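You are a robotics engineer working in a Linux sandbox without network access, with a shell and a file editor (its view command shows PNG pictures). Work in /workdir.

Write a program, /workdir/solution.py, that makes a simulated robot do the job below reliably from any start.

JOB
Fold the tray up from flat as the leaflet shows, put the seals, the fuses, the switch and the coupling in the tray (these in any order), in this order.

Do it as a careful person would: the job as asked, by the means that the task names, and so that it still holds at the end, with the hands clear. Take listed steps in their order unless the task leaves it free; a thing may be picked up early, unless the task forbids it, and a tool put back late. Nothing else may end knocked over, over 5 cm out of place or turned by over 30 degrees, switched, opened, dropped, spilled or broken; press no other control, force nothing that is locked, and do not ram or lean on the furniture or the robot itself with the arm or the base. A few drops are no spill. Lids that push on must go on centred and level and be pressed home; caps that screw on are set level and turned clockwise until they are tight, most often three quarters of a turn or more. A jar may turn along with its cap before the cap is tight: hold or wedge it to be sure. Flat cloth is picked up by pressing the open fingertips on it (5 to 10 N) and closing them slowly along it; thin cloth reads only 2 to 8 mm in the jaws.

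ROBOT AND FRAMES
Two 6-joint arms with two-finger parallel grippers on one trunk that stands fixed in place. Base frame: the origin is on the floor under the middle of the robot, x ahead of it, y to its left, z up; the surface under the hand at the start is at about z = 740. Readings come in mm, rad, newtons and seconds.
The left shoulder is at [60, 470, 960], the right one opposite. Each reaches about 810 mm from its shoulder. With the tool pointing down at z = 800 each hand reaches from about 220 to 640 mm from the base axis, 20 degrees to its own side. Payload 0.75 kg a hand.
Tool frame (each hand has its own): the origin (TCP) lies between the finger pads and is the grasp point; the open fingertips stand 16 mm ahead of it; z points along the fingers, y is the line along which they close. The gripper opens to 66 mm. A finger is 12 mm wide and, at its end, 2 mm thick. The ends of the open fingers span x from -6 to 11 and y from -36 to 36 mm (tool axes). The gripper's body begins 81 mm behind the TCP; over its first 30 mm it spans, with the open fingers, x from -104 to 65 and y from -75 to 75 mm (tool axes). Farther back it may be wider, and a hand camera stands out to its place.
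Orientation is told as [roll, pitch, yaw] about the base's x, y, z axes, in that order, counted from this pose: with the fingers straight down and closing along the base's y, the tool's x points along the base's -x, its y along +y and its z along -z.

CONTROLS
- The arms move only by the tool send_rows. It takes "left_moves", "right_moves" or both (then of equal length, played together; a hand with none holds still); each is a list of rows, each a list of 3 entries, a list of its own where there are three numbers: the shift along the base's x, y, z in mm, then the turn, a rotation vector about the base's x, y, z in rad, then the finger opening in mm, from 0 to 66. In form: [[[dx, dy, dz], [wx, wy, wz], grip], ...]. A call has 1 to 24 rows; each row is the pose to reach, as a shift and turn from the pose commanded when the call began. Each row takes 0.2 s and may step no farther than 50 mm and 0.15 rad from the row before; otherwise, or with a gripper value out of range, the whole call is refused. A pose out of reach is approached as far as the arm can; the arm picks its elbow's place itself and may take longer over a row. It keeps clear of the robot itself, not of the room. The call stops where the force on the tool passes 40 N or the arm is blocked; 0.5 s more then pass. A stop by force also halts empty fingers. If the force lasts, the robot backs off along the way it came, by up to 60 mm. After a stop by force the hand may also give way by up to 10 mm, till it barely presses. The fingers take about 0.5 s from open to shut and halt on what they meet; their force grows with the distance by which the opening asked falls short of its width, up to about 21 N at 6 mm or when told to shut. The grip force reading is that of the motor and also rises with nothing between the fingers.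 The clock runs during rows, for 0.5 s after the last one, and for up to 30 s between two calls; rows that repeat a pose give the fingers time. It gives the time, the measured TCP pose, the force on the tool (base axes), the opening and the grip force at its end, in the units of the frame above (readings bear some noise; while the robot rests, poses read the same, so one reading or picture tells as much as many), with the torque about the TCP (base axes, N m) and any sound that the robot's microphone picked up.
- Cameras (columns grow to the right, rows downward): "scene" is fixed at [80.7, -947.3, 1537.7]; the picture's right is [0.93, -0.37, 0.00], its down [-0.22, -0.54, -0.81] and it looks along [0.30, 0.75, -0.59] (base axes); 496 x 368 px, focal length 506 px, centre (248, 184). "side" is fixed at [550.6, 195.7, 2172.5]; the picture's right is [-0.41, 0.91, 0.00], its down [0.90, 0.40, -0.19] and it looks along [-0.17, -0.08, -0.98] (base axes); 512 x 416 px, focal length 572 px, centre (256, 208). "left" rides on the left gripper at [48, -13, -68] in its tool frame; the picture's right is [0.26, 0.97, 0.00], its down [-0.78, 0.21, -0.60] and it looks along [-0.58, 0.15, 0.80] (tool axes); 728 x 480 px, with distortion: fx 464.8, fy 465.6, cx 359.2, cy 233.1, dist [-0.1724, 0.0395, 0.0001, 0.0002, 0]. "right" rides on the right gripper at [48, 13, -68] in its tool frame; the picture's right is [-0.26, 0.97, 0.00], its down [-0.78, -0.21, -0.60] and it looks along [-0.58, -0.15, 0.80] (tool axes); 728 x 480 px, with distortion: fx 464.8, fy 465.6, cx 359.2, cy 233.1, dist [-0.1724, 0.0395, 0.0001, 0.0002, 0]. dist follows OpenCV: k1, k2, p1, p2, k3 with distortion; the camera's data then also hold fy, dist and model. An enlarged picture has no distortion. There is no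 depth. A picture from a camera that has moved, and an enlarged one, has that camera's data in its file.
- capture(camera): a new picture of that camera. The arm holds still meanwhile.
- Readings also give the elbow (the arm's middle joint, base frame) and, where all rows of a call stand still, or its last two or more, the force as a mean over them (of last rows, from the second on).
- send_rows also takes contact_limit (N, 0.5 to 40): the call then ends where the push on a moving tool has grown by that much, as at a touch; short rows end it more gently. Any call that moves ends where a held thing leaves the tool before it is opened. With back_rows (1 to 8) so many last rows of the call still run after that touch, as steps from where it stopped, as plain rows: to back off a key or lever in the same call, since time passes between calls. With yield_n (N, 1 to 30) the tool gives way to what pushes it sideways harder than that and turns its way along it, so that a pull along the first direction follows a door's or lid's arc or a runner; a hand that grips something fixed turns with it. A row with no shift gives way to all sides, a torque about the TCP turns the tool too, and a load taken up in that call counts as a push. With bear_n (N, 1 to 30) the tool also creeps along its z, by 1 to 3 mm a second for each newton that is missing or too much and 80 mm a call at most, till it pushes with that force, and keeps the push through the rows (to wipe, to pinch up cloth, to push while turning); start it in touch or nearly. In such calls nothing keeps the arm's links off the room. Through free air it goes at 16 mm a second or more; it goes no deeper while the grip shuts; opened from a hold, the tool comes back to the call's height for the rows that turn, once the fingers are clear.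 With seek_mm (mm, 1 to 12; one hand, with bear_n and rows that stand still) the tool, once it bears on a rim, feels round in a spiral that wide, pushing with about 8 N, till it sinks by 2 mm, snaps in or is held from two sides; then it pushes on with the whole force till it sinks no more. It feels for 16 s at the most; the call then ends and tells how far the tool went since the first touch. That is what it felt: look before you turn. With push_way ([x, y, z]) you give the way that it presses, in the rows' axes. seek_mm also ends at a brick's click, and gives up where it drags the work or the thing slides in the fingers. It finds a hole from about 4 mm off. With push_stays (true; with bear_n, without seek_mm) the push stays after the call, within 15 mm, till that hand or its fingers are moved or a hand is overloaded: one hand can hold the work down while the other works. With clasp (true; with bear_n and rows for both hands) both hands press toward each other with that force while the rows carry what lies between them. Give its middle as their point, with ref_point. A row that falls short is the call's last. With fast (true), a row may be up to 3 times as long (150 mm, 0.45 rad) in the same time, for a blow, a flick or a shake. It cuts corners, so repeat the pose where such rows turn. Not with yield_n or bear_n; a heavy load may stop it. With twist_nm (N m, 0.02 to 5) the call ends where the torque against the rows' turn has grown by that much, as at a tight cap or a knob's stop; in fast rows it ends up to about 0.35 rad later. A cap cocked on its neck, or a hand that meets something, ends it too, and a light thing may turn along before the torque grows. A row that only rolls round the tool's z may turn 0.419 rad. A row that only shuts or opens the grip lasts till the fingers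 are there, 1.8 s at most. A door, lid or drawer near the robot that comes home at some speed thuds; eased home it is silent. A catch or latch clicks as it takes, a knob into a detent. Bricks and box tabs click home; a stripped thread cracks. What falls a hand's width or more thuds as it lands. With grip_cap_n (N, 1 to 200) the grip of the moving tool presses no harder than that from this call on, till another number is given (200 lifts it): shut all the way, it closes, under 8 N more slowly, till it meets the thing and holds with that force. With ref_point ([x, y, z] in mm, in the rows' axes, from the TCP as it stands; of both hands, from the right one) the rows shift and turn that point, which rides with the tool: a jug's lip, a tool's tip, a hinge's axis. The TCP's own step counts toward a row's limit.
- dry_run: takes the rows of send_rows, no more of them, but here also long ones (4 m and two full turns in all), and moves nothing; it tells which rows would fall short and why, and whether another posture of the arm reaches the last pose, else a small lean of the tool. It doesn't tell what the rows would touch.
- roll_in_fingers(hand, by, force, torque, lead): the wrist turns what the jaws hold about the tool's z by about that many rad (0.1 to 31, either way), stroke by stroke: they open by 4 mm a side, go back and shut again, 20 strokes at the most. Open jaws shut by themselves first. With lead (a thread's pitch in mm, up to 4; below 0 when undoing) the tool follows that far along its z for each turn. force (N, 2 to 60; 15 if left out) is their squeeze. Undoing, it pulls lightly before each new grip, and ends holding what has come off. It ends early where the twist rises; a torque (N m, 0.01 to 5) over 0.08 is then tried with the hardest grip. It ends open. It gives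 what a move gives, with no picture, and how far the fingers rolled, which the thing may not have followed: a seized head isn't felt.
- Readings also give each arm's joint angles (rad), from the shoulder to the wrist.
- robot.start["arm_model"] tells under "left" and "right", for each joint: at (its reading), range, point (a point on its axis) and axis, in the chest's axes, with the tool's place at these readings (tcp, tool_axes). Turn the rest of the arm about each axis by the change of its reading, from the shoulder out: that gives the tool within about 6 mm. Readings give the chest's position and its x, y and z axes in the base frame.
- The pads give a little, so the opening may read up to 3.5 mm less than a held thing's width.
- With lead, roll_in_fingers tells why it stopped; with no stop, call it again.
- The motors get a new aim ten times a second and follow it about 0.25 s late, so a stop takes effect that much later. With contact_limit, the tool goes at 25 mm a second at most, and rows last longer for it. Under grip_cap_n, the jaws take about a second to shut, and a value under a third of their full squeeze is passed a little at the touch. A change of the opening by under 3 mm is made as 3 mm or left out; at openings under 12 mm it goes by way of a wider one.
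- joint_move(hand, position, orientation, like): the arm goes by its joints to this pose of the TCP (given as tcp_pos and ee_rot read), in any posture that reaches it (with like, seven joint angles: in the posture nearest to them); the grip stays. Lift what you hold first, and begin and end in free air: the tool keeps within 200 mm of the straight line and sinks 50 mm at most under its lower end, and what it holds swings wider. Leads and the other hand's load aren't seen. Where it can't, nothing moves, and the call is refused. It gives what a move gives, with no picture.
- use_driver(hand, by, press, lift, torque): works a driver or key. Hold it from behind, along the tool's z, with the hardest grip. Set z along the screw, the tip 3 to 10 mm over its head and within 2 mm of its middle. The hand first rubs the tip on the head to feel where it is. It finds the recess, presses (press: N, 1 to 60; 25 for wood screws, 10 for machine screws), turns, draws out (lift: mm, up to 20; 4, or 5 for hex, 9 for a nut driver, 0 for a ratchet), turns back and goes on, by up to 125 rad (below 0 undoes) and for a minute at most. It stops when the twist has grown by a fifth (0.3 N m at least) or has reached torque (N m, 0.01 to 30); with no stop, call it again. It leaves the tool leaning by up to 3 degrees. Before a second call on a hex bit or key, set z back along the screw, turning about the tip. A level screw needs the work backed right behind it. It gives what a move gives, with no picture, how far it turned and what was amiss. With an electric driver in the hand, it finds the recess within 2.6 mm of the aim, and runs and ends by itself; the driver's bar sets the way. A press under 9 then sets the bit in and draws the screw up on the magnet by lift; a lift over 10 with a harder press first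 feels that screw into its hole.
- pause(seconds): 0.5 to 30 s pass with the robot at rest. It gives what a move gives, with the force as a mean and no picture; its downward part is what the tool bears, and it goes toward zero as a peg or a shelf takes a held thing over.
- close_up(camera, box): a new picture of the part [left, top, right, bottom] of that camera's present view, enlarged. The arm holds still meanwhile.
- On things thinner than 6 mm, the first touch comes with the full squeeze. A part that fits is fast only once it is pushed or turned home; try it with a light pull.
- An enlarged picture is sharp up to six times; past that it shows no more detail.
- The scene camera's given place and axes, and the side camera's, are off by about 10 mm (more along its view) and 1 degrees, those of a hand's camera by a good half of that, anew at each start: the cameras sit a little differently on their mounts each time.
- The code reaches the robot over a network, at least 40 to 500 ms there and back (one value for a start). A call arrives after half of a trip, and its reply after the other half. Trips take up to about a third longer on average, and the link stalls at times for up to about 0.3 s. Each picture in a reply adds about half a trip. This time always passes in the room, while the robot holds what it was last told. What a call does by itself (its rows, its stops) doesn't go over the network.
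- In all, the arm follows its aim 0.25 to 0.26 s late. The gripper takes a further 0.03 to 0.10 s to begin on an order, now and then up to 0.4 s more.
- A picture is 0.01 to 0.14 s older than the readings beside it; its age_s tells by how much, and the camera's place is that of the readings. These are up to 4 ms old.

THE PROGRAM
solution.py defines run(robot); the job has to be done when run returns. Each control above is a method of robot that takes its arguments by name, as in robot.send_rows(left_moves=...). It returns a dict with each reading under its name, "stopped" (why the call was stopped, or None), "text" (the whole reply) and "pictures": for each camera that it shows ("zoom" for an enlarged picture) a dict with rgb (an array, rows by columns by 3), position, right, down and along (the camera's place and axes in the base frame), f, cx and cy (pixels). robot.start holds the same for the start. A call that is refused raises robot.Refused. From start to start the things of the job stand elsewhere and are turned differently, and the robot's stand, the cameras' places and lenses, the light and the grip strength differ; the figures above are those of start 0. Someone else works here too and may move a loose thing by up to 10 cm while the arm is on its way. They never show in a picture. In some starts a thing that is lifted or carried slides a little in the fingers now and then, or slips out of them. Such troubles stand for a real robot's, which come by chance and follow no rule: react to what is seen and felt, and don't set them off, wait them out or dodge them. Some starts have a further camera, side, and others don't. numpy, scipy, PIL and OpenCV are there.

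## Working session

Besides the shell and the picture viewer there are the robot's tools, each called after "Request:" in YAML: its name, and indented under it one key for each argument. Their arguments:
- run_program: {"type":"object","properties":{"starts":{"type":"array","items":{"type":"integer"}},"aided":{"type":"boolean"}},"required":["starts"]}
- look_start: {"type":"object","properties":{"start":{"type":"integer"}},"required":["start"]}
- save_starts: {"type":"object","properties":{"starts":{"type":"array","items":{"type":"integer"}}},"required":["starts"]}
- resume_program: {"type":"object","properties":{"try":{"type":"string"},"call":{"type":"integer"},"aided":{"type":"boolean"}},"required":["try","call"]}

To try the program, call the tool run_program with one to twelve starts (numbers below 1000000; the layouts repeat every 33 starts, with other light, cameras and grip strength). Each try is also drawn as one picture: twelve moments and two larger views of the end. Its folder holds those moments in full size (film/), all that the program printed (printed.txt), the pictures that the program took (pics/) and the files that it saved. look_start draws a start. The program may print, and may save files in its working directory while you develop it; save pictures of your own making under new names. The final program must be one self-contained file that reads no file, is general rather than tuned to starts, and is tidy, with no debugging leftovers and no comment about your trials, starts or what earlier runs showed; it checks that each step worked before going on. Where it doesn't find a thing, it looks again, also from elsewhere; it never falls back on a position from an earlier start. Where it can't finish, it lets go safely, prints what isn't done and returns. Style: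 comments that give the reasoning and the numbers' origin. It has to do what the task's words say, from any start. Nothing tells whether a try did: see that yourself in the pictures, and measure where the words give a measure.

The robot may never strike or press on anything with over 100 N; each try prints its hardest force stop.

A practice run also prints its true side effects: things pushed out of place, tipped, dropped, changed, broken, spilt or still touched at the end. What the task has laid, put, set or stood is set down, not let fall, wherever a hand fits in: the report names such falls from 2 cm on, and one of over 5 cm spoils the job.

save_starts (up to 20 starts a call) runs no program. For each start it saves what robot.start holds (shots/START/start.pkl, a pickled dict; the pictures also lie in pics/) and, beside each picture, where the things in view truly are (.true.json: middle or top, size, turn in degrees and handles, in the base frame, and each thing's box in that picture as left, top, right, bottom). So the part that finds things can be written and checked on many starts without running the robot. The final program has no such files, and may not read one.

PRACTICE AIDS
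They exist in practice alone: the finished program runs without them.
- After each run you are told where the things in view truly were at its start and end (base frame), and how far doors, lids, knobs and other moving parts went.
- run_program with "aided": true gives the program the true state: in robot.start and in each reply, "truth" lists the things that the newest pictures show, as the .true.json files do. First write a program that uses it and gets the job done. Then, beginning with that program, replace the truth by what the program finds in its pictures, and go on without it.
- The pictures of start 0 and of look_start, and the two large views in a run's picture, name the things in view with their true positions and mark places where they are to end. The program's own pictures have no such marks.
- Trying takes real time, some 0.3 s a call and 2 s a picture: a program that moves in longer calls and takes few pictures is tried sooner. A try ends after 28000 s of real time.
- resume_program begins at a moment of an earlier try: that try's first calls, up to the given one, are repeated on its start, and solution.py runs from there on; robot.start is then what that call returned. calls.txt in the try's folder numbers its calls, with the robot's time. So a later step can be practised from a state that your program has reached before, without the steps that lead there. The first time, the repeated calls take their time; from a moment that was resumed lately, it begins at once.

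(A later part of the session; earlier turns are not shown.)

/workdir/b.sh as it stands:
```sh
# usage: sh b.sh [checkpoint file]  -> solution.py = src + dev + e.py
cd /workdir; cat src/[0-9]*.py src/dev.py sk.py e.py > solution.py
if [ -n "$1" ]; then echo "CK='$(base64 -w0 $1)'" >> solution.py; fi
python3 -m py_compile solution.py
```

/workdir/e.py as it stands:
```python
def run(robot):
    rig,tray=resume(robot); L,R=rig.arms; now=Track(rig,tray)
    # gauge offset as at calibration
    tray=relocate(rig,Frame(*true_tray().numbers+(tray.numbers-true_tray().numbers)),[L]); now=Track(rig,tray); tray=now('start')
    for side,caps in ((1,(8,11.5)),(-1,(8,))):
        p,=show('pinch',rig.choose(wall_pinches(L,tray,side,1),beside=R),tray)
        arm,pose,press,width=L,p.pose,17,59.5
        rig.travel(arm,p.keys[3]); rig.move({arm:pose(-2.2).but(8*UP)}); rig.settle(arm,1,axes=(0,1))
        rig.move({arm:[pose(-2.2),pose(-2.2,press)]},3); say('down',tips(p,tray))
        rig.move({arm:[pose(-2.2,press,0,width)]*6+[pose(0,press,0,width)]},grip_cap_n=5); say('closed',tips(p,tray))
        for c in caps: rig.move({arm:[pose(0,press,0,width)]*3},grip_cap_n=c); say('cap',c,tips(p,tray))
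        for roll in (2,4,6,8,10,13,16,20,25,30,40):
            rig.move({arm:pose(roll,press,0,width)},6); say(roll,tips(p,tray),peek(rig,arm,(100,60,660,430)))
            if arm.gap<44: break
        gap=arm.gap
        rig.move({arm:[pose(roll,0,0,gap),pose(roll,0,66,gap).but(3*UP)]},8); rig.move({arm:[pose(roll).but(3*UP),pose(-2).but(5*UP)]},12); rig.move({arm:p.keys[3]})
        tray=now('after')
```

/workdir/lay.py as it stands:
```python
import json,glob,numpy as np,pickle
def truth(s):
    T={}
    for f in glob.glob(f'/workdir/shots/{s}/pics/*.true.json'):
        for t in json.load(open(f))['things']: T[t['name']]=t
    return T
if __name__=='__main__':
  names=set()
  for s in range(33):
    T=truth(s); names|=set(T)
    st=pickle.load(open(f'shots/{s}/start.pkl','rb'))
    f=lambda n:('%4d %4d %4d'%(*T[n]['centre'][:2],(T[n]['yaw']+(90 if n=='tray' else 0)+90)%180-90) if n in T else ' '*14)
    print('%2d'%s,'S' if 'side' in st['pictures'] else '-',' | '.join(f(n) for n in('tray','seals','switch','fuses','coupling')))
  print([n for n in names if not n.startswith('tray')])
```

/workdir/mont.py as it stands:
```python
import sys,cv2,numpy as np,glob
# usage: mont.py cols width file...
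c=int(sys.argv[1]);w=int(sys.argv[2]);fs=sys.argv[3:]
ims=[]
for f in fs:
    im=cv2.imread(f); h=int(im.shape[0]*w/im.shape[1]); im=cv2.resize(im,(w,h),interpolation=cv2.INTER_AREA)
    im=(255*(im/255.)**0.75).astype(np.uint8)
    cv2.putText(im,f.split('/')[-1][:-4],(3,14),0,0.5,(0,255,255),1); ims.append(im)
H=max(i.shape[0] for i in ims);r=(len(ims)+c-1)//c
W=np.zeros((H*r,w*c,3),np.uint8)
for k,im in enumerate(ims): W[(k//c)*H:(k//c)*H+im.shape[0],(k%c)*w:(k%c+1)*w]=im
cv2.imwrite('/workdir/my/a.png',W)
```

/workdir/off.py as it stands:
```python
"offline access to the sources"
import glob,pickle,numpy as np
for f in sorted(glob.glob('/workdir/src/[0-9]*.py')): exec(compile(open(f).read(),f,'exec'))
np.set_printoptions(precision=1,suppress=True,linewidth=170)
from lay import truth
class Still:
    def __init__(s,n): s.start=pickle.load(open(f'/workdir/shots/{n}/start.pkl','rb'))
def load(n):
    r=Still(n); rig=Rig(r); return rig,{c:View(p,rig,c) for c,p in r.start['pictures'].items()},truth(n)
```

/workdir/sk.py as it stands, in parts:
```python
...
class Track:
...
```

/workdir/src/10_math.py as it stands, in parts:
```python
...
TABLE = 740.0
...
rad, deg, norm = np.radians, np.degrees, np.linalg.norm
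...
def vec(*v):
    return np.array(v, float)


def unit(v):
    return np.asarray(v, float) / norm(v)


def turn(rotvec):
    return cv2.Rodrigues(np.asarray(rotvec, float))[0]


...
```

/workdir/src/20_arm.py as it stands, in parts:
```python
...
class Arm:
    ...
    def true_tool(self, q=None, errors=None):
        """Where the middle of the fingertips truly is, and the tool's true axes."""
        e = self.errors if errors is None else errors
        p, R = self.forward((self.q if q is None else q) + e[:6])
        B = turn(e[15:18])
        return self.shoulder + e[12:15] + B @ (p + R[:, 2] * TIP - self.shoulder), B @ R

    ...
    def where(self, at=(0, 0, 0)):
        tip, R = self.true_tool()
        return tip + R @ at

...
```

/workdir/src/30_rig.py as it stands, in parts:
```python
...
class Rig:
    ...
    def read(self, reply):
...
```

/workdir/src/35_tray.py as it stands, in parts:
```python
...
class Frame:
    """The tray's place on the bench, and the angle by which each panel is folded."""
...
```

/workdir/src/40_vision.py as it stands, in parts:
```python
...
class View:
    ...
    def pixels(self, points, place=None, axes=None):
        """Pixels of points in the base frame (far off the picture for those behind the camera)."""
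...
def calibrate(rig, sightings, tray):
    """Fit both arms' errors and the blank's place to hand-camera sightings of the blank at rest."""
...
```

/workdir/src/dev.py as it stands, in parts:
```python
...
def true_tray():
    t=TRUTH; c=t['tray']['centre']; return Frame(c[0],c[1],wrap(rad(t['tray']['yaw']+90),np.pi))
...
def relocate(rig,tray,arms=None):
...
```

```bash
cd /workdir; cat runs/031*/log.txt; ls runs/031*/pics | grep png | tr '\n' ' '; python3 mont.py 4 400 $(ls runs/031*/pics/*zoom.png | sed -n 2,9p)
```

```text
relocated [384.1  47.3  -9.3] 1.9793117454531657
   ## start t162 [375.0, 52.0, 742.0] -99.0 0 lbe=13.0 lfe=13.3
plan pinch 20.0 Pinch l at [ 57. 115.   3.] z [ -1.  -0. -10.] x [ 0.  1. -0.];
down gap 66.0 in [ 58.5 114.1   3.8] out [124.4 114.1   1.4] felt [ -0.    0.8 -32.5]
closed gap 61.0 in [ 58.4 114.1   3.6] out [119.4 114.1   3.9] felt [  0.4  -0.5 -24.4]
cap 8 gap 60.9 in [ 58.4 114.1   3.6] out [119.3 114.1   4.1] felt [ -0.5  -0.2 -20.5]
cap 11.5 gap 60.8 in [ 58.3 114.    3.6] out [119.1 114.1   4.1] felt [ -0.5  -0.2 -20.1]
2 gap 60.8 in [ 58.3 114.2   3.8] out [119.1 114.3   6.3] felt [  0.1  -0.5 -21.1] bw=6.0 lbe=13.0 lfe=13.3 @[[375.0, 52.0, 742.0]]
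4 gap 60.6 in [ 58.1 114.4   3.7] out [118.5 114.8   8.3] felt [ -1.1   0.5 -16.8] bw=8.3 lbe=13.0 lfe=13.3 @[[375.0, 52.0, 742.0]]
6 gap 60.4 in [ 58.  114.7   3.8] out [118.  115.1  10.5] felt [ -1.8   0.7 -13.2] bw=10.6 lbe=13.0 lfe=13.3 @[[375.0, 52.0, 742.0]]
8 gap 60.4 in [ 57.9 114.5   3.9] out [117.7 114.9  12.5] felt [  0.5  -0.4 -17.8] bw=11.6 lbe=13.0 lfe=13.3 @[[375.0, 52.0, 742.0]]
10 gap 38.5 in [ 63.7 114.2   3.9] out [101.7 114.1  10.1] felt [  6.2  -2.4 -19. ] lbe=13.0 lfe=13.2 @[[378.0, 51.0, 742.0]]
   ## after t196 [373.0, 51.0, 742.0] -98.0 0 lbe=13.0 lfe=13.2
plan pinch 20.0 Pinch l at [-57. 115.   3.] z [  1.  -0. -10.] x [-0.  1. -0.];
down gap 66.0 in [-56.1 118.7   3.8] out [-122.1  118.5    1.6] felt [ -0.3  -1.2 -24.3]
closed gap 60.0 in [-56.2 118.4   3.7] out [-116.2  118.1    3.9] felt [  0.3  -2.2 -21.8]
cap 8 gap 59.8 in [-56.2 118.3   3.7] out [-116.   118.     3.9] felt [  0.4  -2.3 -22.1]
2 gap 59.8 in [-56.1 118.3   3.9] out [-115.9  117.9    6.2] felt [  0.7  -2.4 -21.3] fw=5.0 lbe=13.0 lfe=13.1 @[[374.0, 51.0, 742.0]]
4 gap 59.7 in [-56.3 118.    3.8] out [-115.8  117.6    8.1] felt [  1.7  -3.7 -27. ] fw=7.2 lbe=13.0 lfe=13.1 @[[374.0, 51.0, 742.0]]
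6 gap 46.6 in [-58.3 118.1   3.8] out [-104.6  117.8    8.6] felt [ -2.4  -1.6 -20.5] lbe=12.9 lfe=13.1 @[[371.0, 52.0, 742.0]]
8 gap 26.6 in [-67.1 118.    4. ] out [-93.4 117.8   7.4] felt [ -6.1   0.3 -14.2] lbe=12.9 lfe=13.1 @[[365.0, 53.0, 742.0]]
   ## after t226 [372.0, 47.0, 742.0] -100.0 0 lbe=12.7 lfe=9.8
108_left.png 112_zoom.png 124_zoom.png 127_zoom.png 129_zoom.png 131_zoom.png 133_zoom.png 139_zoom.png 150_zoom.png 152_zoom.png 155_zoom.png 157_zoom.png 163_zoom.png 
```

View /workdir/my/a.png

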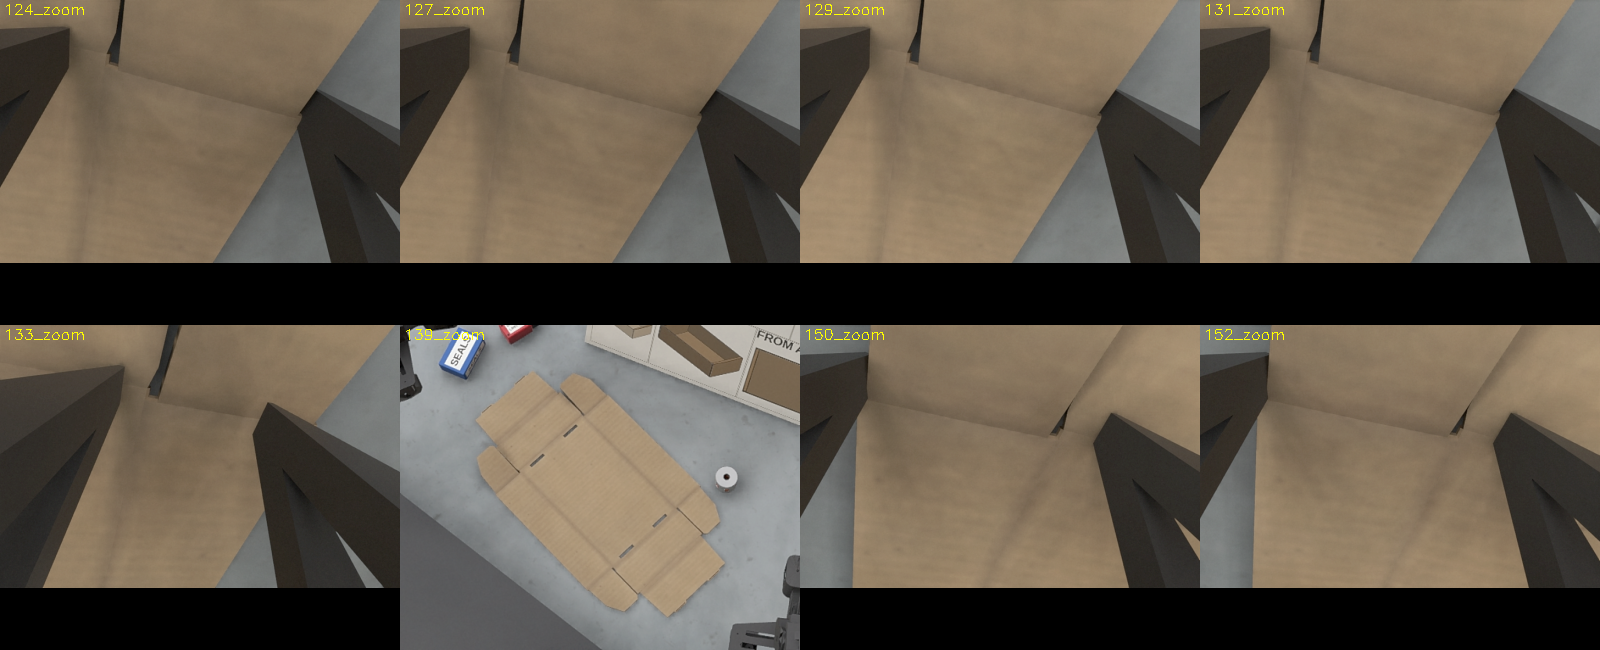

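```bash
cd /workdir; cat runs/031*/pics/124_zoom.json | head -c 900; echo; cat runs/031*/pics/108_left.json | head -c 900; echo; cat runs/020_start1/log.txt | head; ls runs/020_start1/pics; python3 - <<'E'
import pickle
s=pickle.load(open('/workdir/shots/1/start.pkl','rb')); print(s.keys()); print({k:v for k,v in s['pictures']['left'].items() if k!='rgb'}); print(s['left_tcp_pos'],s['left_ee_rot'])
E
python3 mont.py 2 728 shots/1/pics/*left.png shots/1/pics/*right.png
```

```text
{"position": [477.4, 195.0, 829.1], "right": [0.9987, 0.0497, 0.0137], "down": [0.0324, -0.8116, 0.5833], "along": [0.0402, -0.5821, -0.8121], "f": 540.5, "cx": 333.5, "cy": 223.1, "age_s": 0.027}
{"position": [339.3, 312.6, 921.3], "right": [0.8895, 0.4467, -0.0961], "down": [0.3296, -0.4816, 0.812], "along": [0.3165, -0.754, -0.5756], "f": 464.8, "cx": 359.2, "cy": 233.1, "fy": 465.6, "dist": [-0.1724, 0.0395, 0.0001, 0.0002, 0], "model": "radial", "age_s": 0.052}
cal [374.6  58.7 -14.1] 0.5094023042778328 [364.  57. -14.]
[-0.2  0.2 -1.1  0.  -1.   1.4 -1.8  0.3  3.   0.4  0.3 -0.4  0.1 -0.4 -0.8 -0.   0.2  0. ]
[ 0.8  0.1 -0.5 -0.7 -2.1 -0.2  0.6  0.5 -0.2  0.6 -0.  -0.1 -0.1  0.4  0.3 -0.2  0.7  0.1]
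CKPT cal call 25
   ## N14 in [-91.9  60.7   2.3] out [-91.9  60.7   2.3] gap 65.5 0.2 t47 [363.0, 57.0, 741.0] -104.0 0 
0:29.1/2.1
   ## end in [-72.3  61.    3.7] out [-101.4   61.     3.7] gap 29.1 2.1 t49 [368.0, 55.0, 742.0] -105.0 0 
   ## let go in [-51.9  57.2  81.5] out [-117.7   57.2   76.3] gap 66.0 0.0 t53 [371.0, 53.0, 742.0] -105.0 0 
   ## N14 in [-62.7  62.7   3.5] out [-119.9   62.3    0.8] gap 57.3 12.9 t58 [371.0, 53.0, 742.0] -104.0 0 
0:57.1/12.7 5:57.0/12.3 10:56.7/14.1 15:29.4/0.7
000_left.json
000_left.png
000_right.json
000_right.png
000_scene.json
000_scene.png
000_side.json
000_side.png
005_left.json
005_left.png
007_left.json
007_left.png
010_left.json
010_left.png
012_left.json
012_left.png
015_left.json
015_left.png
018_right.json
018_right.png
021_right.json
021_right.png
024_right.json
024_right.png
026_right.json
026_right.png
029_right.json
029_right.png
036_zoom.json
036_zoom.png
038_zoom.json
038_zoom.png
041_zoom.json
041_zoom.png
046_zoom.json
046_zoom.png
053_zoom.json
053_zoom.png
055_zoom.json
055_zoom.png
060_zoom.json
060_zoom.png
071_zoom.json
071_zoom.png
074_zoom.json
074_zoom.png
079_zoom.json
079_zoom.png
081_zoom.json
081_zoom.png
083_zoom.json
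083_zoom.png
dict_keys(['stopped', 'text', 't', 'left_tcp_pos', 'left_ee_rot', 'left_wrist_force', 'left_torque', 'left_finger_gap', 'left_finger_force', 'left_joint angles', 'left_elbow', 'right_tcp_pos', 'right_ee_rot', 'right_wrist_force', 'right_torque', 'right_finger_gap', 'right_finger_force', 'right_joint angles', 'right_elbow', 'chest position', 'chest axes', 'pictures', 'arm_model'])
{'position': array([ 300.5,  221.5, 1124.5]), 'right': array([-0.2533,  0.9674,  0.0094]), 'down': array([0.7802, 0.1985, 0.5933]), 'along': array([ 0.572 ,  0.1576, -0.805 ]), 'f': 464.8, 'cx': 359.2, 'cy': 233.1, 'fy': 465.6, 'dist': array([-1.724e-01,  3.950e-02,  1.000e-04,  2.000e-04,  0.000e+00]), 'model': 'radial', 'age_s': 0.037}
[347.0, 234.2, 1057.0] [0.007, 0.005, -0.001]
```

View /workdir/my/a.png

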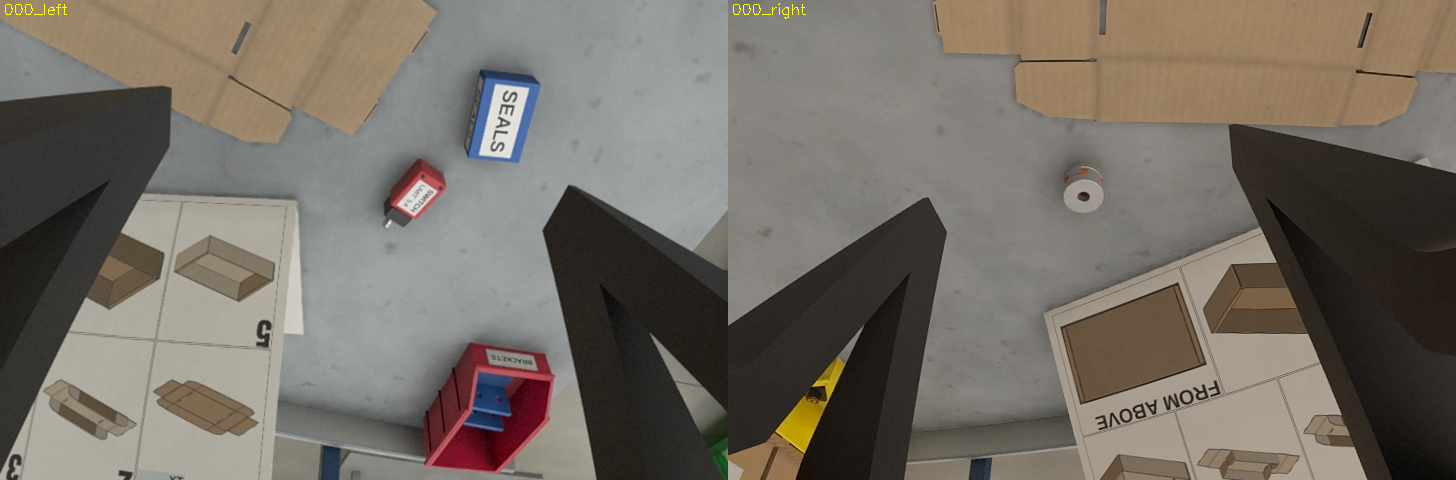

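```bash
cd /workdir; cat > f1.py <<'E'
from off import *
rows=[]
for cam in('left','right'):
  ims=[]
  for n in (1,2,3,28):
    rig,V,T=load(n); v=V[cam]; arm=v.arm; tip,R=arm.true_tool(); im=v.rgb.copy()
    im=(255*(im/255.)**.6).astype(np.uint8)
    for s in(1,-1):
        p=v.pixels(tip+np.array([(-2,33*s,0),(9,33*s,0)])@R.T); cv2.line(im,tuple(p[0].round().astype(int)),tuple(p[1].round().astype(int)),(255,0,0),1)
    ims.append(im[50:290,110:640])
  rows.append(np.vstack(ims))
cv2.imwrite('my/a.png',np.hstack(rows)[...,::-1])
E
python3 f1.py
```

```text
(no output)
```

View /workdir/my/a.png

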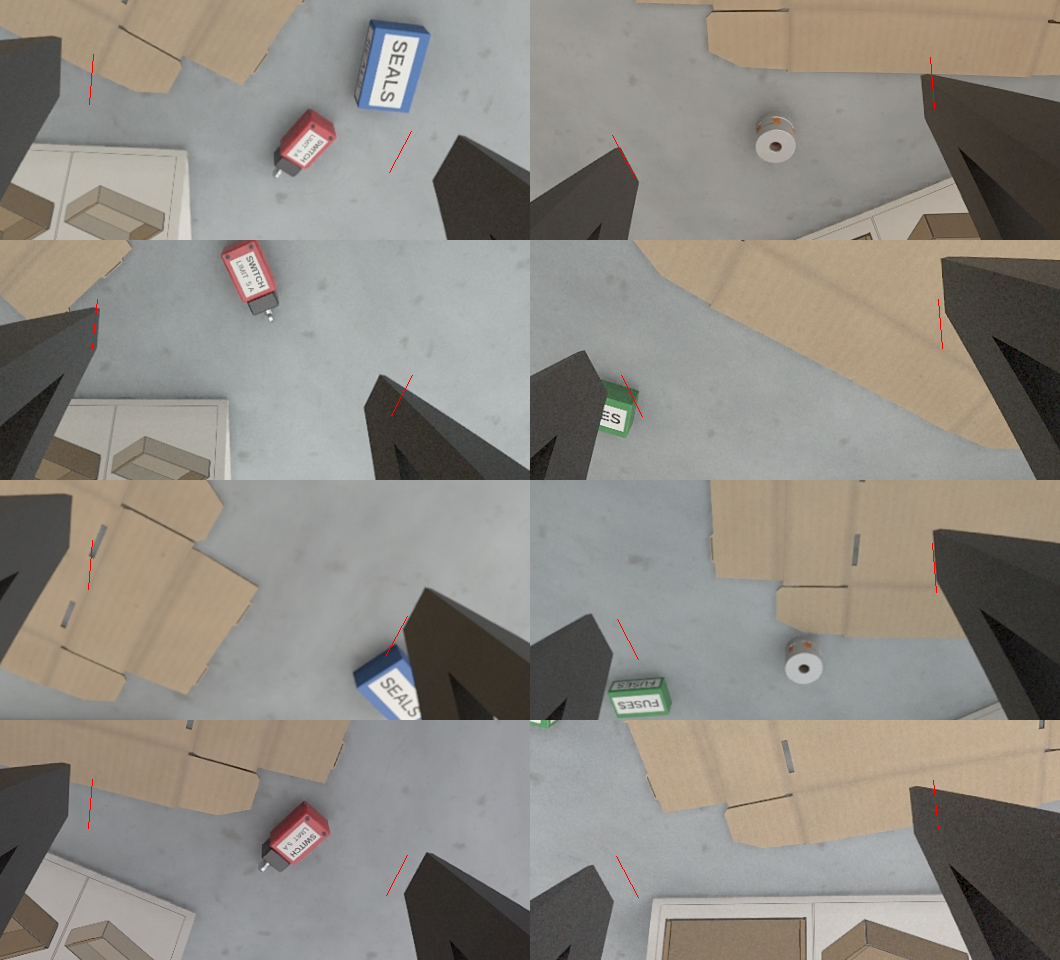

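```bash
cd /workdir; cat > f2.py <<'E'
from off import *
ANG=rad(vec(-75,-45,-15,8,24))
def corners(s,g):
    x0,x1,th,dz,dy=g; return np.array([(x0,s*(33+dy),dz),(x0,s*(33+dy+th),dz),(x1,s*(33+dy),dz),(x1,s*(33+dy+th),dz)])
def proj(v,P,e):
    return v.pixels(P,v.mount[0]+e[:3],turn(e[3:])@v.mount[1])
def measure(v):
    light=cv2.GaussianBlur(v.rgb.astype(np.float32).mean(-1),(0,0),.7); th=.5*np.percentile(light,70)
    m=cv2.morphologyEx((light<th).astype(np.uint8),cv2.MORPH_OPEN,np.ones((3,3))); n,lab=cv2.connectedComponents(m); out=[]
    for s in(1,-1):
        a,b=proj(v,vec((-4,33*s,0),(8,33*s,0)),np.zeros(6)); t=unit(b-a); nn=vec(t[1],-t[0]); nn*=-np.sign(nn[0])*s
        ys,xs=np.nonzero(m); side=(xs>364)==(s>0); l=np.bincount(lab[ys,xs][side]).argmax(); P=np.argwhere(lab==l)[:,::-1]+.5
        P=P[norm(P-(a+b)/2,axis=1)<110]
        D=np.cos(ANG)[:,None]*nn+np.sin(ANG)[:,None]*t; out.append((s,D,(P@D.T).max(0) if len(P) else np.zeros(5)))
    return out
def res(v,M,e,g): return np.concatenate([(proj(v,corners(s,g),e)@D.T).max(0)-h for s,D,h in M])
SZ=vec(6,6,6,.012,.012,.012)
def one(v,M,g): return least_squares(lambda x:np.r_[res(v,M,x*SZ,g)/.6,x],np.zeros(6))
if __name__=='__main__':
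  D=[]
  for n in range(33):
    rig,V,T=load(n)
    for c in('left','right'): D.append((n,c,V[c],measure(V[c])))
  g=vec(-6,6,2,0,0)
  for it in range(2):
    F=[one(v,M,g) for n,c,v,M in D]; r=np.array([np.sqrt(np.mean(f.fun[:10]**2))*.6 for f in F]); good=[d for d,x in zip(D,r) if x<np.median(r)*1.8]; print(len(good),np.sort(r).round(1))
    X0=[f.x for f,x in zip(F,r) if x<np.median(r)*1.8]
    from scipy.sparse import lil_matrix
    S=lil_matrix((16*len(good),5+6*len(good))); S[:,:5]=1
    for i in range(len(good)): S[16*i:16*i+16,5+6*i:11+6*i]=1
    f=least_squares(lambda x:np.concatenate([np.r_[res(v,M,x[5+6*i:11+6*i]*SZ,np.r_[x[:4],0])/.6,x[5+6*i:11+6*i]] for i,(n,c,v,M) in enumerate(good)]),np.r_[g,np.ravel(X0)],jac_sparsity=S,max_nfev=40)
    g=np.r_[f.x[:4],0]; E=f.x[5:].reshape(-1,6); print(g.round(2),'mean',(E.mean(0)*10),'std',(E.std(0)*10),'res',f.fun.reshape(-1,16)[:,:10].mean(0)*.6,f.fun.reshape(-1,16)[:,:10].std(0)*.6)
  for (n,c,v,M),e in zip(good,E):
    if n in(1,28): print(n,c,e)
E
python3 f2.py; head -3 runs/009_start28/log.txt
```

```text
66 [ 7.3  8.7  8.8  8.9  9.   9.   9.2  9.7 10.  10.2 10.2 10.2 10.3 10.5 10.5 10.5 10.6 10.7 10.7 10.9 11.  11.1 11.1 11.2 11.3 11.4 11.4 11.4 11.5 11.6 11.7 11.7 11.9
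 11.9 11.9 11.9 12.  12.  12.  12.  12.1 12.2 12.3 12.4 12.5 12.5 12.9 12.9 13.3 13.4 13.4 13.4 13.5 13.6 13.7 13.8 14.1 14.4 15.  15.  15.4 15.7 16.  16.  16.1 16.2]
[ 1.5 30.4  2.  -4.   0. ] mean [ -0.2   1.2  -0.    3.9 131.9   0.4] std [16.  19.2 17.3 90.8 62.7 34. ] res [-6.9  9.7 -0.6 -6.8  2.8 -6.7 10.3 -1.2 -7.2  3.4] [3.1 5.6 4.4 1.9 3.1 3.  5.1 4.5 1.5 3.1]
66 [ 5.1  5.4  5.4  5.5  5.8  5.9  6.   6.2  6.3  6.4  6.5  6.5  6.6  6.7  6.7  6.7  6.7  6.7  6.9  6.9  6.9  6.9  6.9  7.   7.   7.1  7.1  7.1  7.1  7.1  7.2  7.2  7.2
  7.3  7.3  7.4  7.4  7.4  7.5  7.6  7.6  7.7  7.7  7.9  7.9  8.   8.   8.   8.1  8.1  8.2  8.3  8.3  8.4  8.4  8.4  8.5  8.5  8.5  8.6  8.6  8.7  8.8  8.9  9.7 10.3]
[ 1.5 30.4  2.  -4.   0. ] mean [ -0.2   1.2  -0.    3.9 131.9   0.4] std [16.1 19.2 17.3 90.8 62.7 33.9] res [-6.9  9.7 -0.6 -6.8  2.8 -6.7 10.3 -1.2 -7.2  3.4] [3.1 5.6 4.4 1.9 3.1 3.  5.1 4.5 1.5 3.1]
1 left [-0.6 -0.3  3.3 -3.4  3.8  0.5]
1 right [ 0.7  1.2 -0.3  5.8 12.3  0.6]
28 left [-0.6 -1.   1.8 -8.3 11.7 -0.1]
28 right [ 0.1  2.1  0.9  8.5 10.6  0.1]
cal [338.5  -2.8  -3.9] 0.42526732876268863 [336.   2.  -3.]
[ 0.3  0.1  0.3  0.2 -1.5 -1.1 -1.1  0.5  1.6  0.4 -0.   0.4 -0.  -0.5  0.4  0.4 -0.3 -0. ]
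[ 0.   0.1  0.3 -0.9  0.3  1.2 -0.1  0.9  0.4  0.1  0.1  0.3  0.   0.5  0.4 -0.5 -0.7  0. ]
```

```bash
cd /workdir; sed -i 's/^ANG=rad(vec(-75,-45,-15,8,24))/ANG=-rad(vec(-75,-45,-15,8,22))/; s/^def corners(s,g):/def corners(s,g):/; s/(x0,s\*(33+dy+th),dz),(x1,s\*(33+dy),dz),(x1,s\*(33+dy+th),dz)/(x1,s*(33+dy),dz),(x1,s*(33+dy+th),dz)/; s/g=vec(-6,6,2,0,0)/g=vec(-2,10,2,0,0)/' f2.py; python3 f2.py
```

```text
55 [ 0.6  0.6  0.6  0.7  0.7  0.7  0.7  0.7  0.7  0.7  0.7  0.7  0.8  0.8  0.8  0.8  0.8  0.8  0.8  0.8  0.8  0.9  0.9  0.9  0.9  0.9  0.9  0.9  1.   1.   1.   1.   1.
  1.   1.   1.   1.   1.   1.   1.   1.   1.   1.   1.1  1.1  1.1  1.1  1.1  1.1  1.1  1.1  1.2  1.2  1.3  1.3  3.1  3.5  3.6  4.3  5.2  5.2  5.8  7.7 10.6 11.6 13.1]
[-1.3  9.1  2.   0.3  0. ] mean [ 0.   0.6 -0.   0.1 -0.  -0.4] std [ 8.2  6.  10.9  2.7  2.1  4. ] res [-0.2  0.2  0.  -0.1  0.  -0.2  0.3 -0.1 -0.2  0.1] [0.4 0.1 0.5 0.4 0.8 0.4 0.3 0.4 0.4 0.7]
49 [ 0.3  0.3  0.3  0.3  0.3  0.3  0.3  0.3  0.3  0.3  0.3  0.3  0.3  0.3  0.3  0.3  0.3  0.3  0.3  0.3  0.4  0.4  0.4  0.4  0.4  0.4  0.4  0.4  0.4  0.4  0.4  0.4  0.4
  0.4  0.4  0.4  0.4  0.4  0.5  0.5  0.5  0.5  0.5  0.6  0.7  0.7  0.7  0.7  0.7  0.9  0.9  1.   1.1  1.1  1.2  3.5  4.1  4.1  4.7  5.4  5.7  6.3  8.5 11.1 11.9 13.8]
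[-1.1  9.1  2.  -0.1  0. ] mean [-0.   0.1  0.   0.1 -0.3 -0.3] std [ 8.3  5.7 11.   2.5  1.4  4.1] res [-0.2  0.2 -0.  -0.2  0.  -0.2  0.3 -0.  -0.2  0.1] [0.3 0.1 0.4 0.4 0.7 0.3 0.2 0.4 0.3 0.5]
1 left [-1.5  0.2  2.9  0.3 -0.   0.1]
1 right [ 0.8  0.2 -0.5 -0.1  0.2 -0.3]
28 right [ 0.   0.8  0.3 -0.3  0.1 -0.4]
```

```bash
cd /workdir
python3 - <<'E'
s=open('e.py').read()
s=s.replace("    tray=relocate(rig,Frame(*true_tray().numbers+(tray.numbers-true_tray().numbers)),[L]); now=Track(rig,tray); tray=now('start')","    now.off=vec(10.6,1.7,0); tray=now('start')")
s=s.replace("((1,(8,11.5)),(-1,(8,)))","((1,(8,11.5)),(-1,(8,11.5,14.5)))")
open('e.py','w').write(s)
E
sh b.sh runs/030_start1/pinched.ck; python3 mock.py 1 2>&1 | tail -3
```

```text
mock ok: calls 32 t 49
```

Request:
resume_program:
  try: "030_start1"
  call: 81
  aided: true

```text
start 1: the program ran to its end; ended at 226 s after 54 calls; force stops 0; side effects: none; picture: runs/032_start1/film.png
truly, at the start (base frame, mm): tray middle [364.0, 57.0, 741.0], turned -104.0 degrees; seals middle [418.0, 363.0, 751.0], turned 13.0 degrees; tray inside top [368.0, 56.0, 743.0], turned -104.0 degrees; fuses middle [250.0, -288.0, 750.0], turned 38.0 degrees; switch middle [518.0, 319.0, 752.0], turned -18.0 degrees; coupling middle [505.0, -98.0, 755.0], turned 72.0 degrees; tray right outer wall middle [330.0, -74.0, 741.0], turned to 0.0 degrees (shut 90.0, open 0.0); tray right wall top middle [323.0, -103.0, 741.0], turned to 0.0 degrees (shut 90.0, open 0.0); tray right inner wall middle [316.0, -132.0, 741.0], turned to 0.0 degrees (shut 90.0, open 0.0); tray right back ear middle [420.0, -96.0, 741.0], turned to 0.0 degrees (shut 90.0, open 0.0); tray right front ear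 middle [242.0, -51.0, 741.0], turned to 0.0 degrees (shut 90.0, open 0.0); tray back wall middle [454.0, 34.0, 741.0], turned to 0.0 degrees (shut 90.0, open 0.0); tray left front ear middle [308.0, 210.0, 741.0], turned to 0.0 degrees (shut 90.0, open 0.0); tray front wall middle [273.0, 80.0, 741.0], turned to 0.0 degrees (shut 90.0, open 0.0); tray left wall top middle [404.0, 216.0, 741.0], turned to 0.0 degrees (shut 90.0, open 0.0); tray left outer wall middle [397.0, 187.0, 741.0], turned to 0.0 degrees (shut 90.0, open 0.0)
truly, at the end (base frame, mm): tray middle [365.0, 53.0, 742.0], turned -97.0 degrees; seals middle [418.0, 363.0, 751.0], turned 13.0 degrees; tray inside top [369.0, 52.0, 743.0], turned -97.0 degrees; fuses middle [250.0, -288.0, 750.0], turned 38.0 degrees; switch middle [518.0, 319.0, 752.0], turned -18.0 degrees; coupling middle [505.0, -98.0, 755.0], turned 72.0 degrees; tray left inner wall middle [388.0, 245.0, 742.0], turned to 0.0 degrees (shut 90.0, open 0.0); tray left front ear middle [290.0, 196.0, 747.0], turned to 10.2 degrees (shut 90.0, open 0.0); tray left wall top middle [385.0, 216.0, 742.0], turned to 0.1 degrees (shut 90.0, open 0.0); tray left outer wall middle [381.0, 187.0, 742.0], turned to 0.0 degrees (shut 90.0, open 0.0); tray right inner wall middle [342.0, -140.0, 742.0], turned to 0.0 degrees (shut 90.0, open 0.0); tray left back ear middle [472.0, 175.0, 747.0], turned to 10.6 degrees (shut 90.0, open 0.0); tray right wall top middle [346.0, -111.0, 741.0], turned to 0.0 degrees (shut 90.0, open 0.0); tray right outer wall middle [349.0, -82.0, 742.0], turned to -0.0 degrees (shut 90.0, open 0.0); tray front wall middle [273.0, 64.0, 742.0], turned to 0.0 degrees (shut 90.0, open 0.0); tray right front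 ear middle [258.0, -70.0, 742.0], turned to 0.0 degrees (shut 90.0, open 0.0)
truly, parts that move: tray right outer wall turns from 90 (shut) to 0 (open) degrees: 0 at the start, 0 to 0 on the way, -0 at the end; tray right wall top turns from 90 (shut) to 0 (open) degrees: 0 at the start, 0 to 0 on the way, 0 at the end; tray right inner wall turns from 90 (shut) to 0 (open) degrees: 0 at the start, 0 to 0 on the way, 0 at the end; tray right back ear turns from 90 (shut) to 0 (open) degrees: 0 at the start, 0 to 0 on the way, -0 at the end; tray right front ear turns from 90 (shut) to 0 (open) degrees: 0 at the start, 0 to 0 on the way, 0 at the end; tray back wall turns from 90 (shut) to 0 (open) degrees: 0 at the start, 0 to 11.4 on the way, 0.1 at the end; tray left front ear turns from 90 (shut) to 0 (open) degrees: 0 at the start, 0 to 23.2 on the way, 10.2 at the end; tray front wall turns from 90 (shut) to 0 (open) degrees: 0 at the start, 0 to 12.5 on the way, 0 at the end
```

```bash
cd /workdir; cat runs/032*/log.txt; python3 mont.py 4 400 $(ls runs/032*/pics/*zoom.png | sed -n 2,13p)
```

```text
   ## start t154 [375.0, 52.0, 742.0] -99.0 0 lbe=13.0 lfe=13.3
plan pinch 20.0 Pinch l at [ 57. 115.   3.] z [ -1.  -0. -10.] x [ 0.  1. -0.];
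down gap 66.0 in [ 57.4 115.8   3.7] out [123.4 115.7   1.3] felt [ -0.3  -0.8 -28.6]
closed gap 59.4 in [ 57.1 115.7   3.5] out [116.5 115.8   3.7] felt [ -0.1  -0.1 -16.4]
cap 8 gap 59.4 in [ 57.1 115.7   3.6] out [116.5 115.9   3.9] felt [ -1.8   0.9 -11.8]
cap 11.5 gap 59.2 in [ 57.2 115.7   3.6] out [116.4 115.7   4.1] felt [-2.   0.6 -8.6]
2 gap 59.2 in [ 57.2 115.8   3.7] out [116.3 115.8   5.7] felt [  1.8  -1.1 -20.8] bw=4.9 lbe=13.7 lfe=13.3 @[[375.0, 51.0, 742.0]]
4 gap 59.2 in [ 57.2 115.5   3.9] out [116.3 115.6   7.7] felt [  5.1  -2.8 -27.5] bw=7.0 lbe=14.9 lfe=13.3 @[[375.0, 51.0, 742.0]]
6 gap 59.1 in [ 57.3 115.6   3.8] out [116.1 115.7   9.8] felt [  3.6  -2.3 -23. ] bw=9.0 lbe=18.2 lfe=13.3 @[[375.0, 51.0, 742.0]]
8 gap 58.9 in [ 57.5 115.5   3.7] out [115.8 115.6  11.8] felt [  2.8  -2.  -20.4] bw=10.7 lbe=21.5 lfe=13.3 @[[375.0, 51.0, 742.0]]
10 gap 58.9 in [ 57.  115.7   3.9] out [115.  116.   14.1] felt [  0.7  -0.5 -11.2] bw=11.4 lbe=23.2 lfe=13.3 @[[375.0, 51.0, 742.0]]
13 gap 38.5 in [ 62.5 115.5   4.1] out [100.1 115.6  12.5] felt [ 1.1 -0.3 -8.7] lbe=12.6 lfe=13.2 @[[378.0, 51.0, 742.0]]
   ## after t189 [374.0, 50.0, 742.0] -98.0 0 lbe=10.6 lfe=13.2
plan pinch 20.0 Pinch l at [-57. 115.   3.] z [  1.  -0. -10.] x [-0.  1. -0.];
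down gap 65.5 in [-57.5 116.5   3.8] out [-123.   116.5    1.4] felt [  0.2   0.3 -26.7]
closed gap 59.2 in [-57.5 116.1   3.8] out [-116.7  115.7    3.9] felt [  2.4  -2.3 -28.1]
cap 8 gap 59.2 in [-57.4 116.1   3.8] out [-116.6  115.6    4. ] felt [  4.   -3.4 -31.3]
cap 11.5 gap 59.2 in [-57.3 116.    3.8] out [-116.5  115.6    4.1] felt [  4.1  -3.5 -31.7]
cap 14.5 gap 59.1 in [-57.2 116.    3.8] out [-116.3  115.4    4.1] felt [  4.5  -3.9 -32.8]
2 gap 59.1 in [-57.3 115.9   3.9] out [-116.3  115.4    5.9] felt [  2.7  -3.3 -33. ] fw=4.9 lbe=10.6 lfe=13.5 @[[374.0, 50.0, 742.0]]
4 gap 58.9 in [-57.5 115.6   3.8] out [-116.2  115.1    8. ] felt [  1.1  -1.2 -22.8] fw=7.3 lbe=10.6 lfe=14.3 @[[374.0, 50.0, 742.0]]
6 gap 58.8 in [-57.3 115.9   3.7] out [-115.8  115.4    9.7] felt [ -0.8  -0.5 -18.4] fw=9.1 lbe=10.6 lfe=16.5 @[[374.0, 50.0, 742.0]]
8 gap 58.6 in [-57.5 115.8   3.9] out [-115.5  115.6   11.8] felt [ -0.9  -0.5 -16.4] fw=10.7 lbe=10.6 lfe=20.6 @[[374.0, 50.0, 742.0]]
10 gap 58.3 in [-57.2 115.7   3.9] out [-114.6  115.5   14.1] felt [ -0.   -0.6 -17.8] fw=12.5 lbe=10.6 lfe=23.2 @[[374.0, 50.0, 742.0]]
13 gap 37.9 in [-63.7 116.1   4. ] out [-100.6  115.9   12.5] felt [ -1.7  -1.4 -20.4] lbe=10.6 lfe=13.1 @[[370.0, 51.0, 742.0]]
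   ## after t226 [365.0, 53.0, 742.0] -97.0 0 lbe=10.6 lfe=10.2
```

View /workdir/my/a.png

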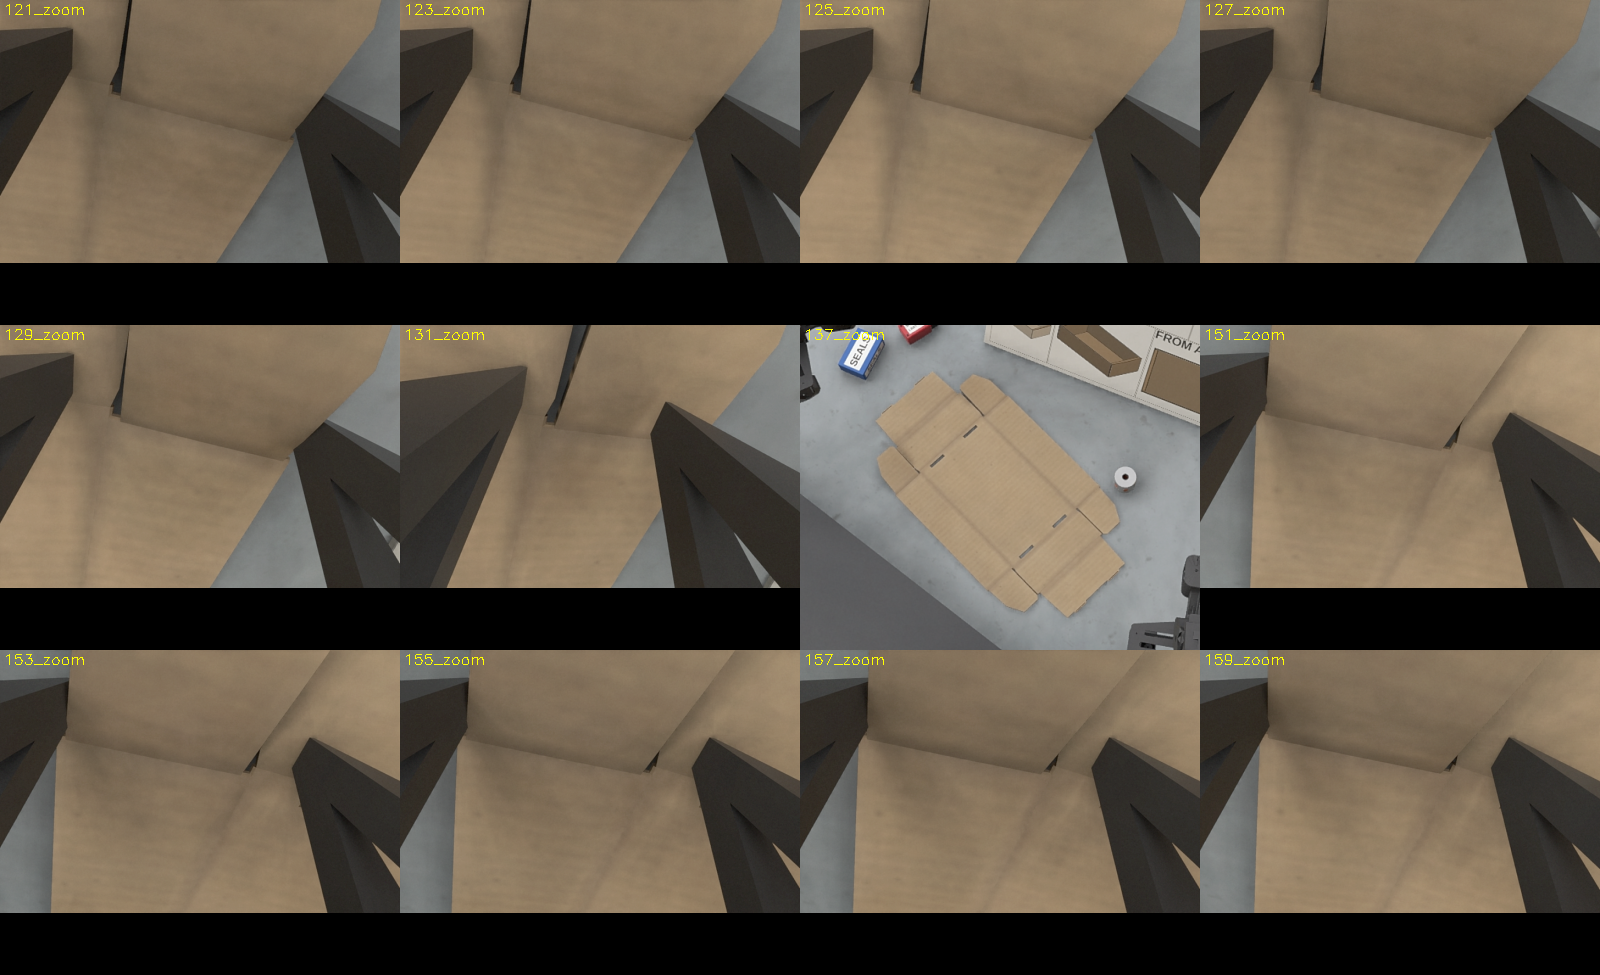

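```bash
cd /workdir
python3 mont.py 4 400 shots/{2,7,11,29}/pics/000_scene.png shots/{2,7,11,29}/pics/000_side.png
```

```text
(no output)
```

View /workdir/my/a.png

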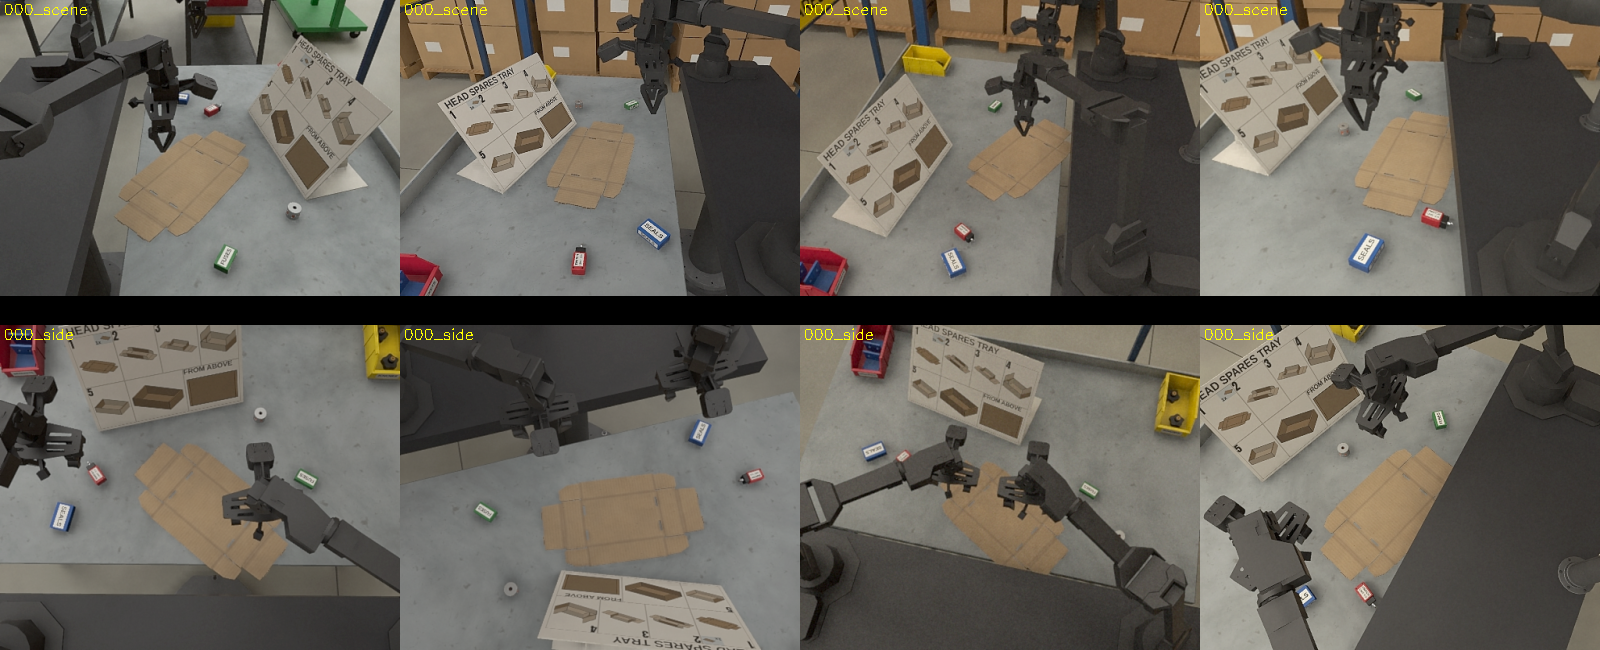

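Request:
save_starts:
  starts: [1001,1002,1003,1004,1005,1006,1007,1008,1009,1010,1011,1012]

```text
shots/1001: start.pkl, pics/000_scene.true.json, pics/000_right.true.json, pics/000_left.true.json, pics/000_side.true.json
shots/1002: start.pkl, pics/000_scene.true.json, pics/000_right.true.json, pics/000_left.true.json, pics/000_side.true.json
shots/1003: start.pkl, pics/000_scene.true.json, pics/000_right.true.json, pics/000_left.true.json, pics/000_side.true.json
shots/1004: start.pkl, pics/000_scene.true.json, pics/000_right.true.json, pics/000_left.true.json, pics/000_side.true.json
shots/1005: start.pkl, pics/000_scene.true.json, pics/000_right.true.json, pics/000_left.true.json, pics/000_side.true.json
shots/1006: start.pkl, pics/000_scene.true.json, pics/000_right.true.json, pics/000_left.true.json, pics/000_side.true.json
shots/1007: start.pkl, pics/000_scene.true.json, pics/000_right.true.json, pics/000_left.true.json, pics/000_side.true.json
shots/1008: start.pkl, pics/000_scene.true.json, pics/000_right.true.json, pics/000_left.true.json, pics/000_side.true.json
shots/1009: start.pkl, pics/000_scene.true.json, pics/000_right.true.json, pics/000_left.true.json, pics/000_side.true.json
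shots/1010: start.pkl, pics/000_scene.true.json, pics/000_right.true.json, pics/000_left.true.json, pics/000_side.true.json
shots/1011: start.pkl, pics/000_scene.true.json, pics/000_right.true.json, pics/000_left.true.json, pics/000_side.true.json
shots/1012: start.pkl, pics/000_scene.true.json, pics/000_right.true.json, pics/000_left.true.json, pics/000_side.true.json
```

```bash
cd /workdir; cat > top.py <<'E'
from off import *
import sys
def topdown(v,res=5,z=TABLE):
    xs=np.arange(800,100,-res); ys=np.arange(550,-550,-res); X,Y=np.meshgrid(xs,ys,indexing='ij')
    uv=v.pixels(np.stack([X,Y,0*X+z],-1).astype(float)).astype(np.float32)
    return cv2.remap(v.rgb,uv[...,0]-.5,uv[...,1]-.5,cv2.INTER_LINEAR)
if __name__=='__main__':
  ims=[]
  for n in range(33):
    rig,V,T=load(n); a,b=topdown(V['side'],4),topdown(V['scene'],4); im=np.where((a.max(-1)<70)[...,None],b,a).copy()
    for x in(200,300): im[(800-x)//4,::4]=(255,255,0)
    cv2.putText(im,str(n),(3,16),0,.55,(255,255,0),1); ims.append(im)
  ims+=[0*im]*3
  cv2.imwrite('my/a.png',np.vstack([np.hstack(ims[i:i+6]) for i in range(0,36,6)])[...,::-1])
E
python3 top.py
```

```text
(no output)
```

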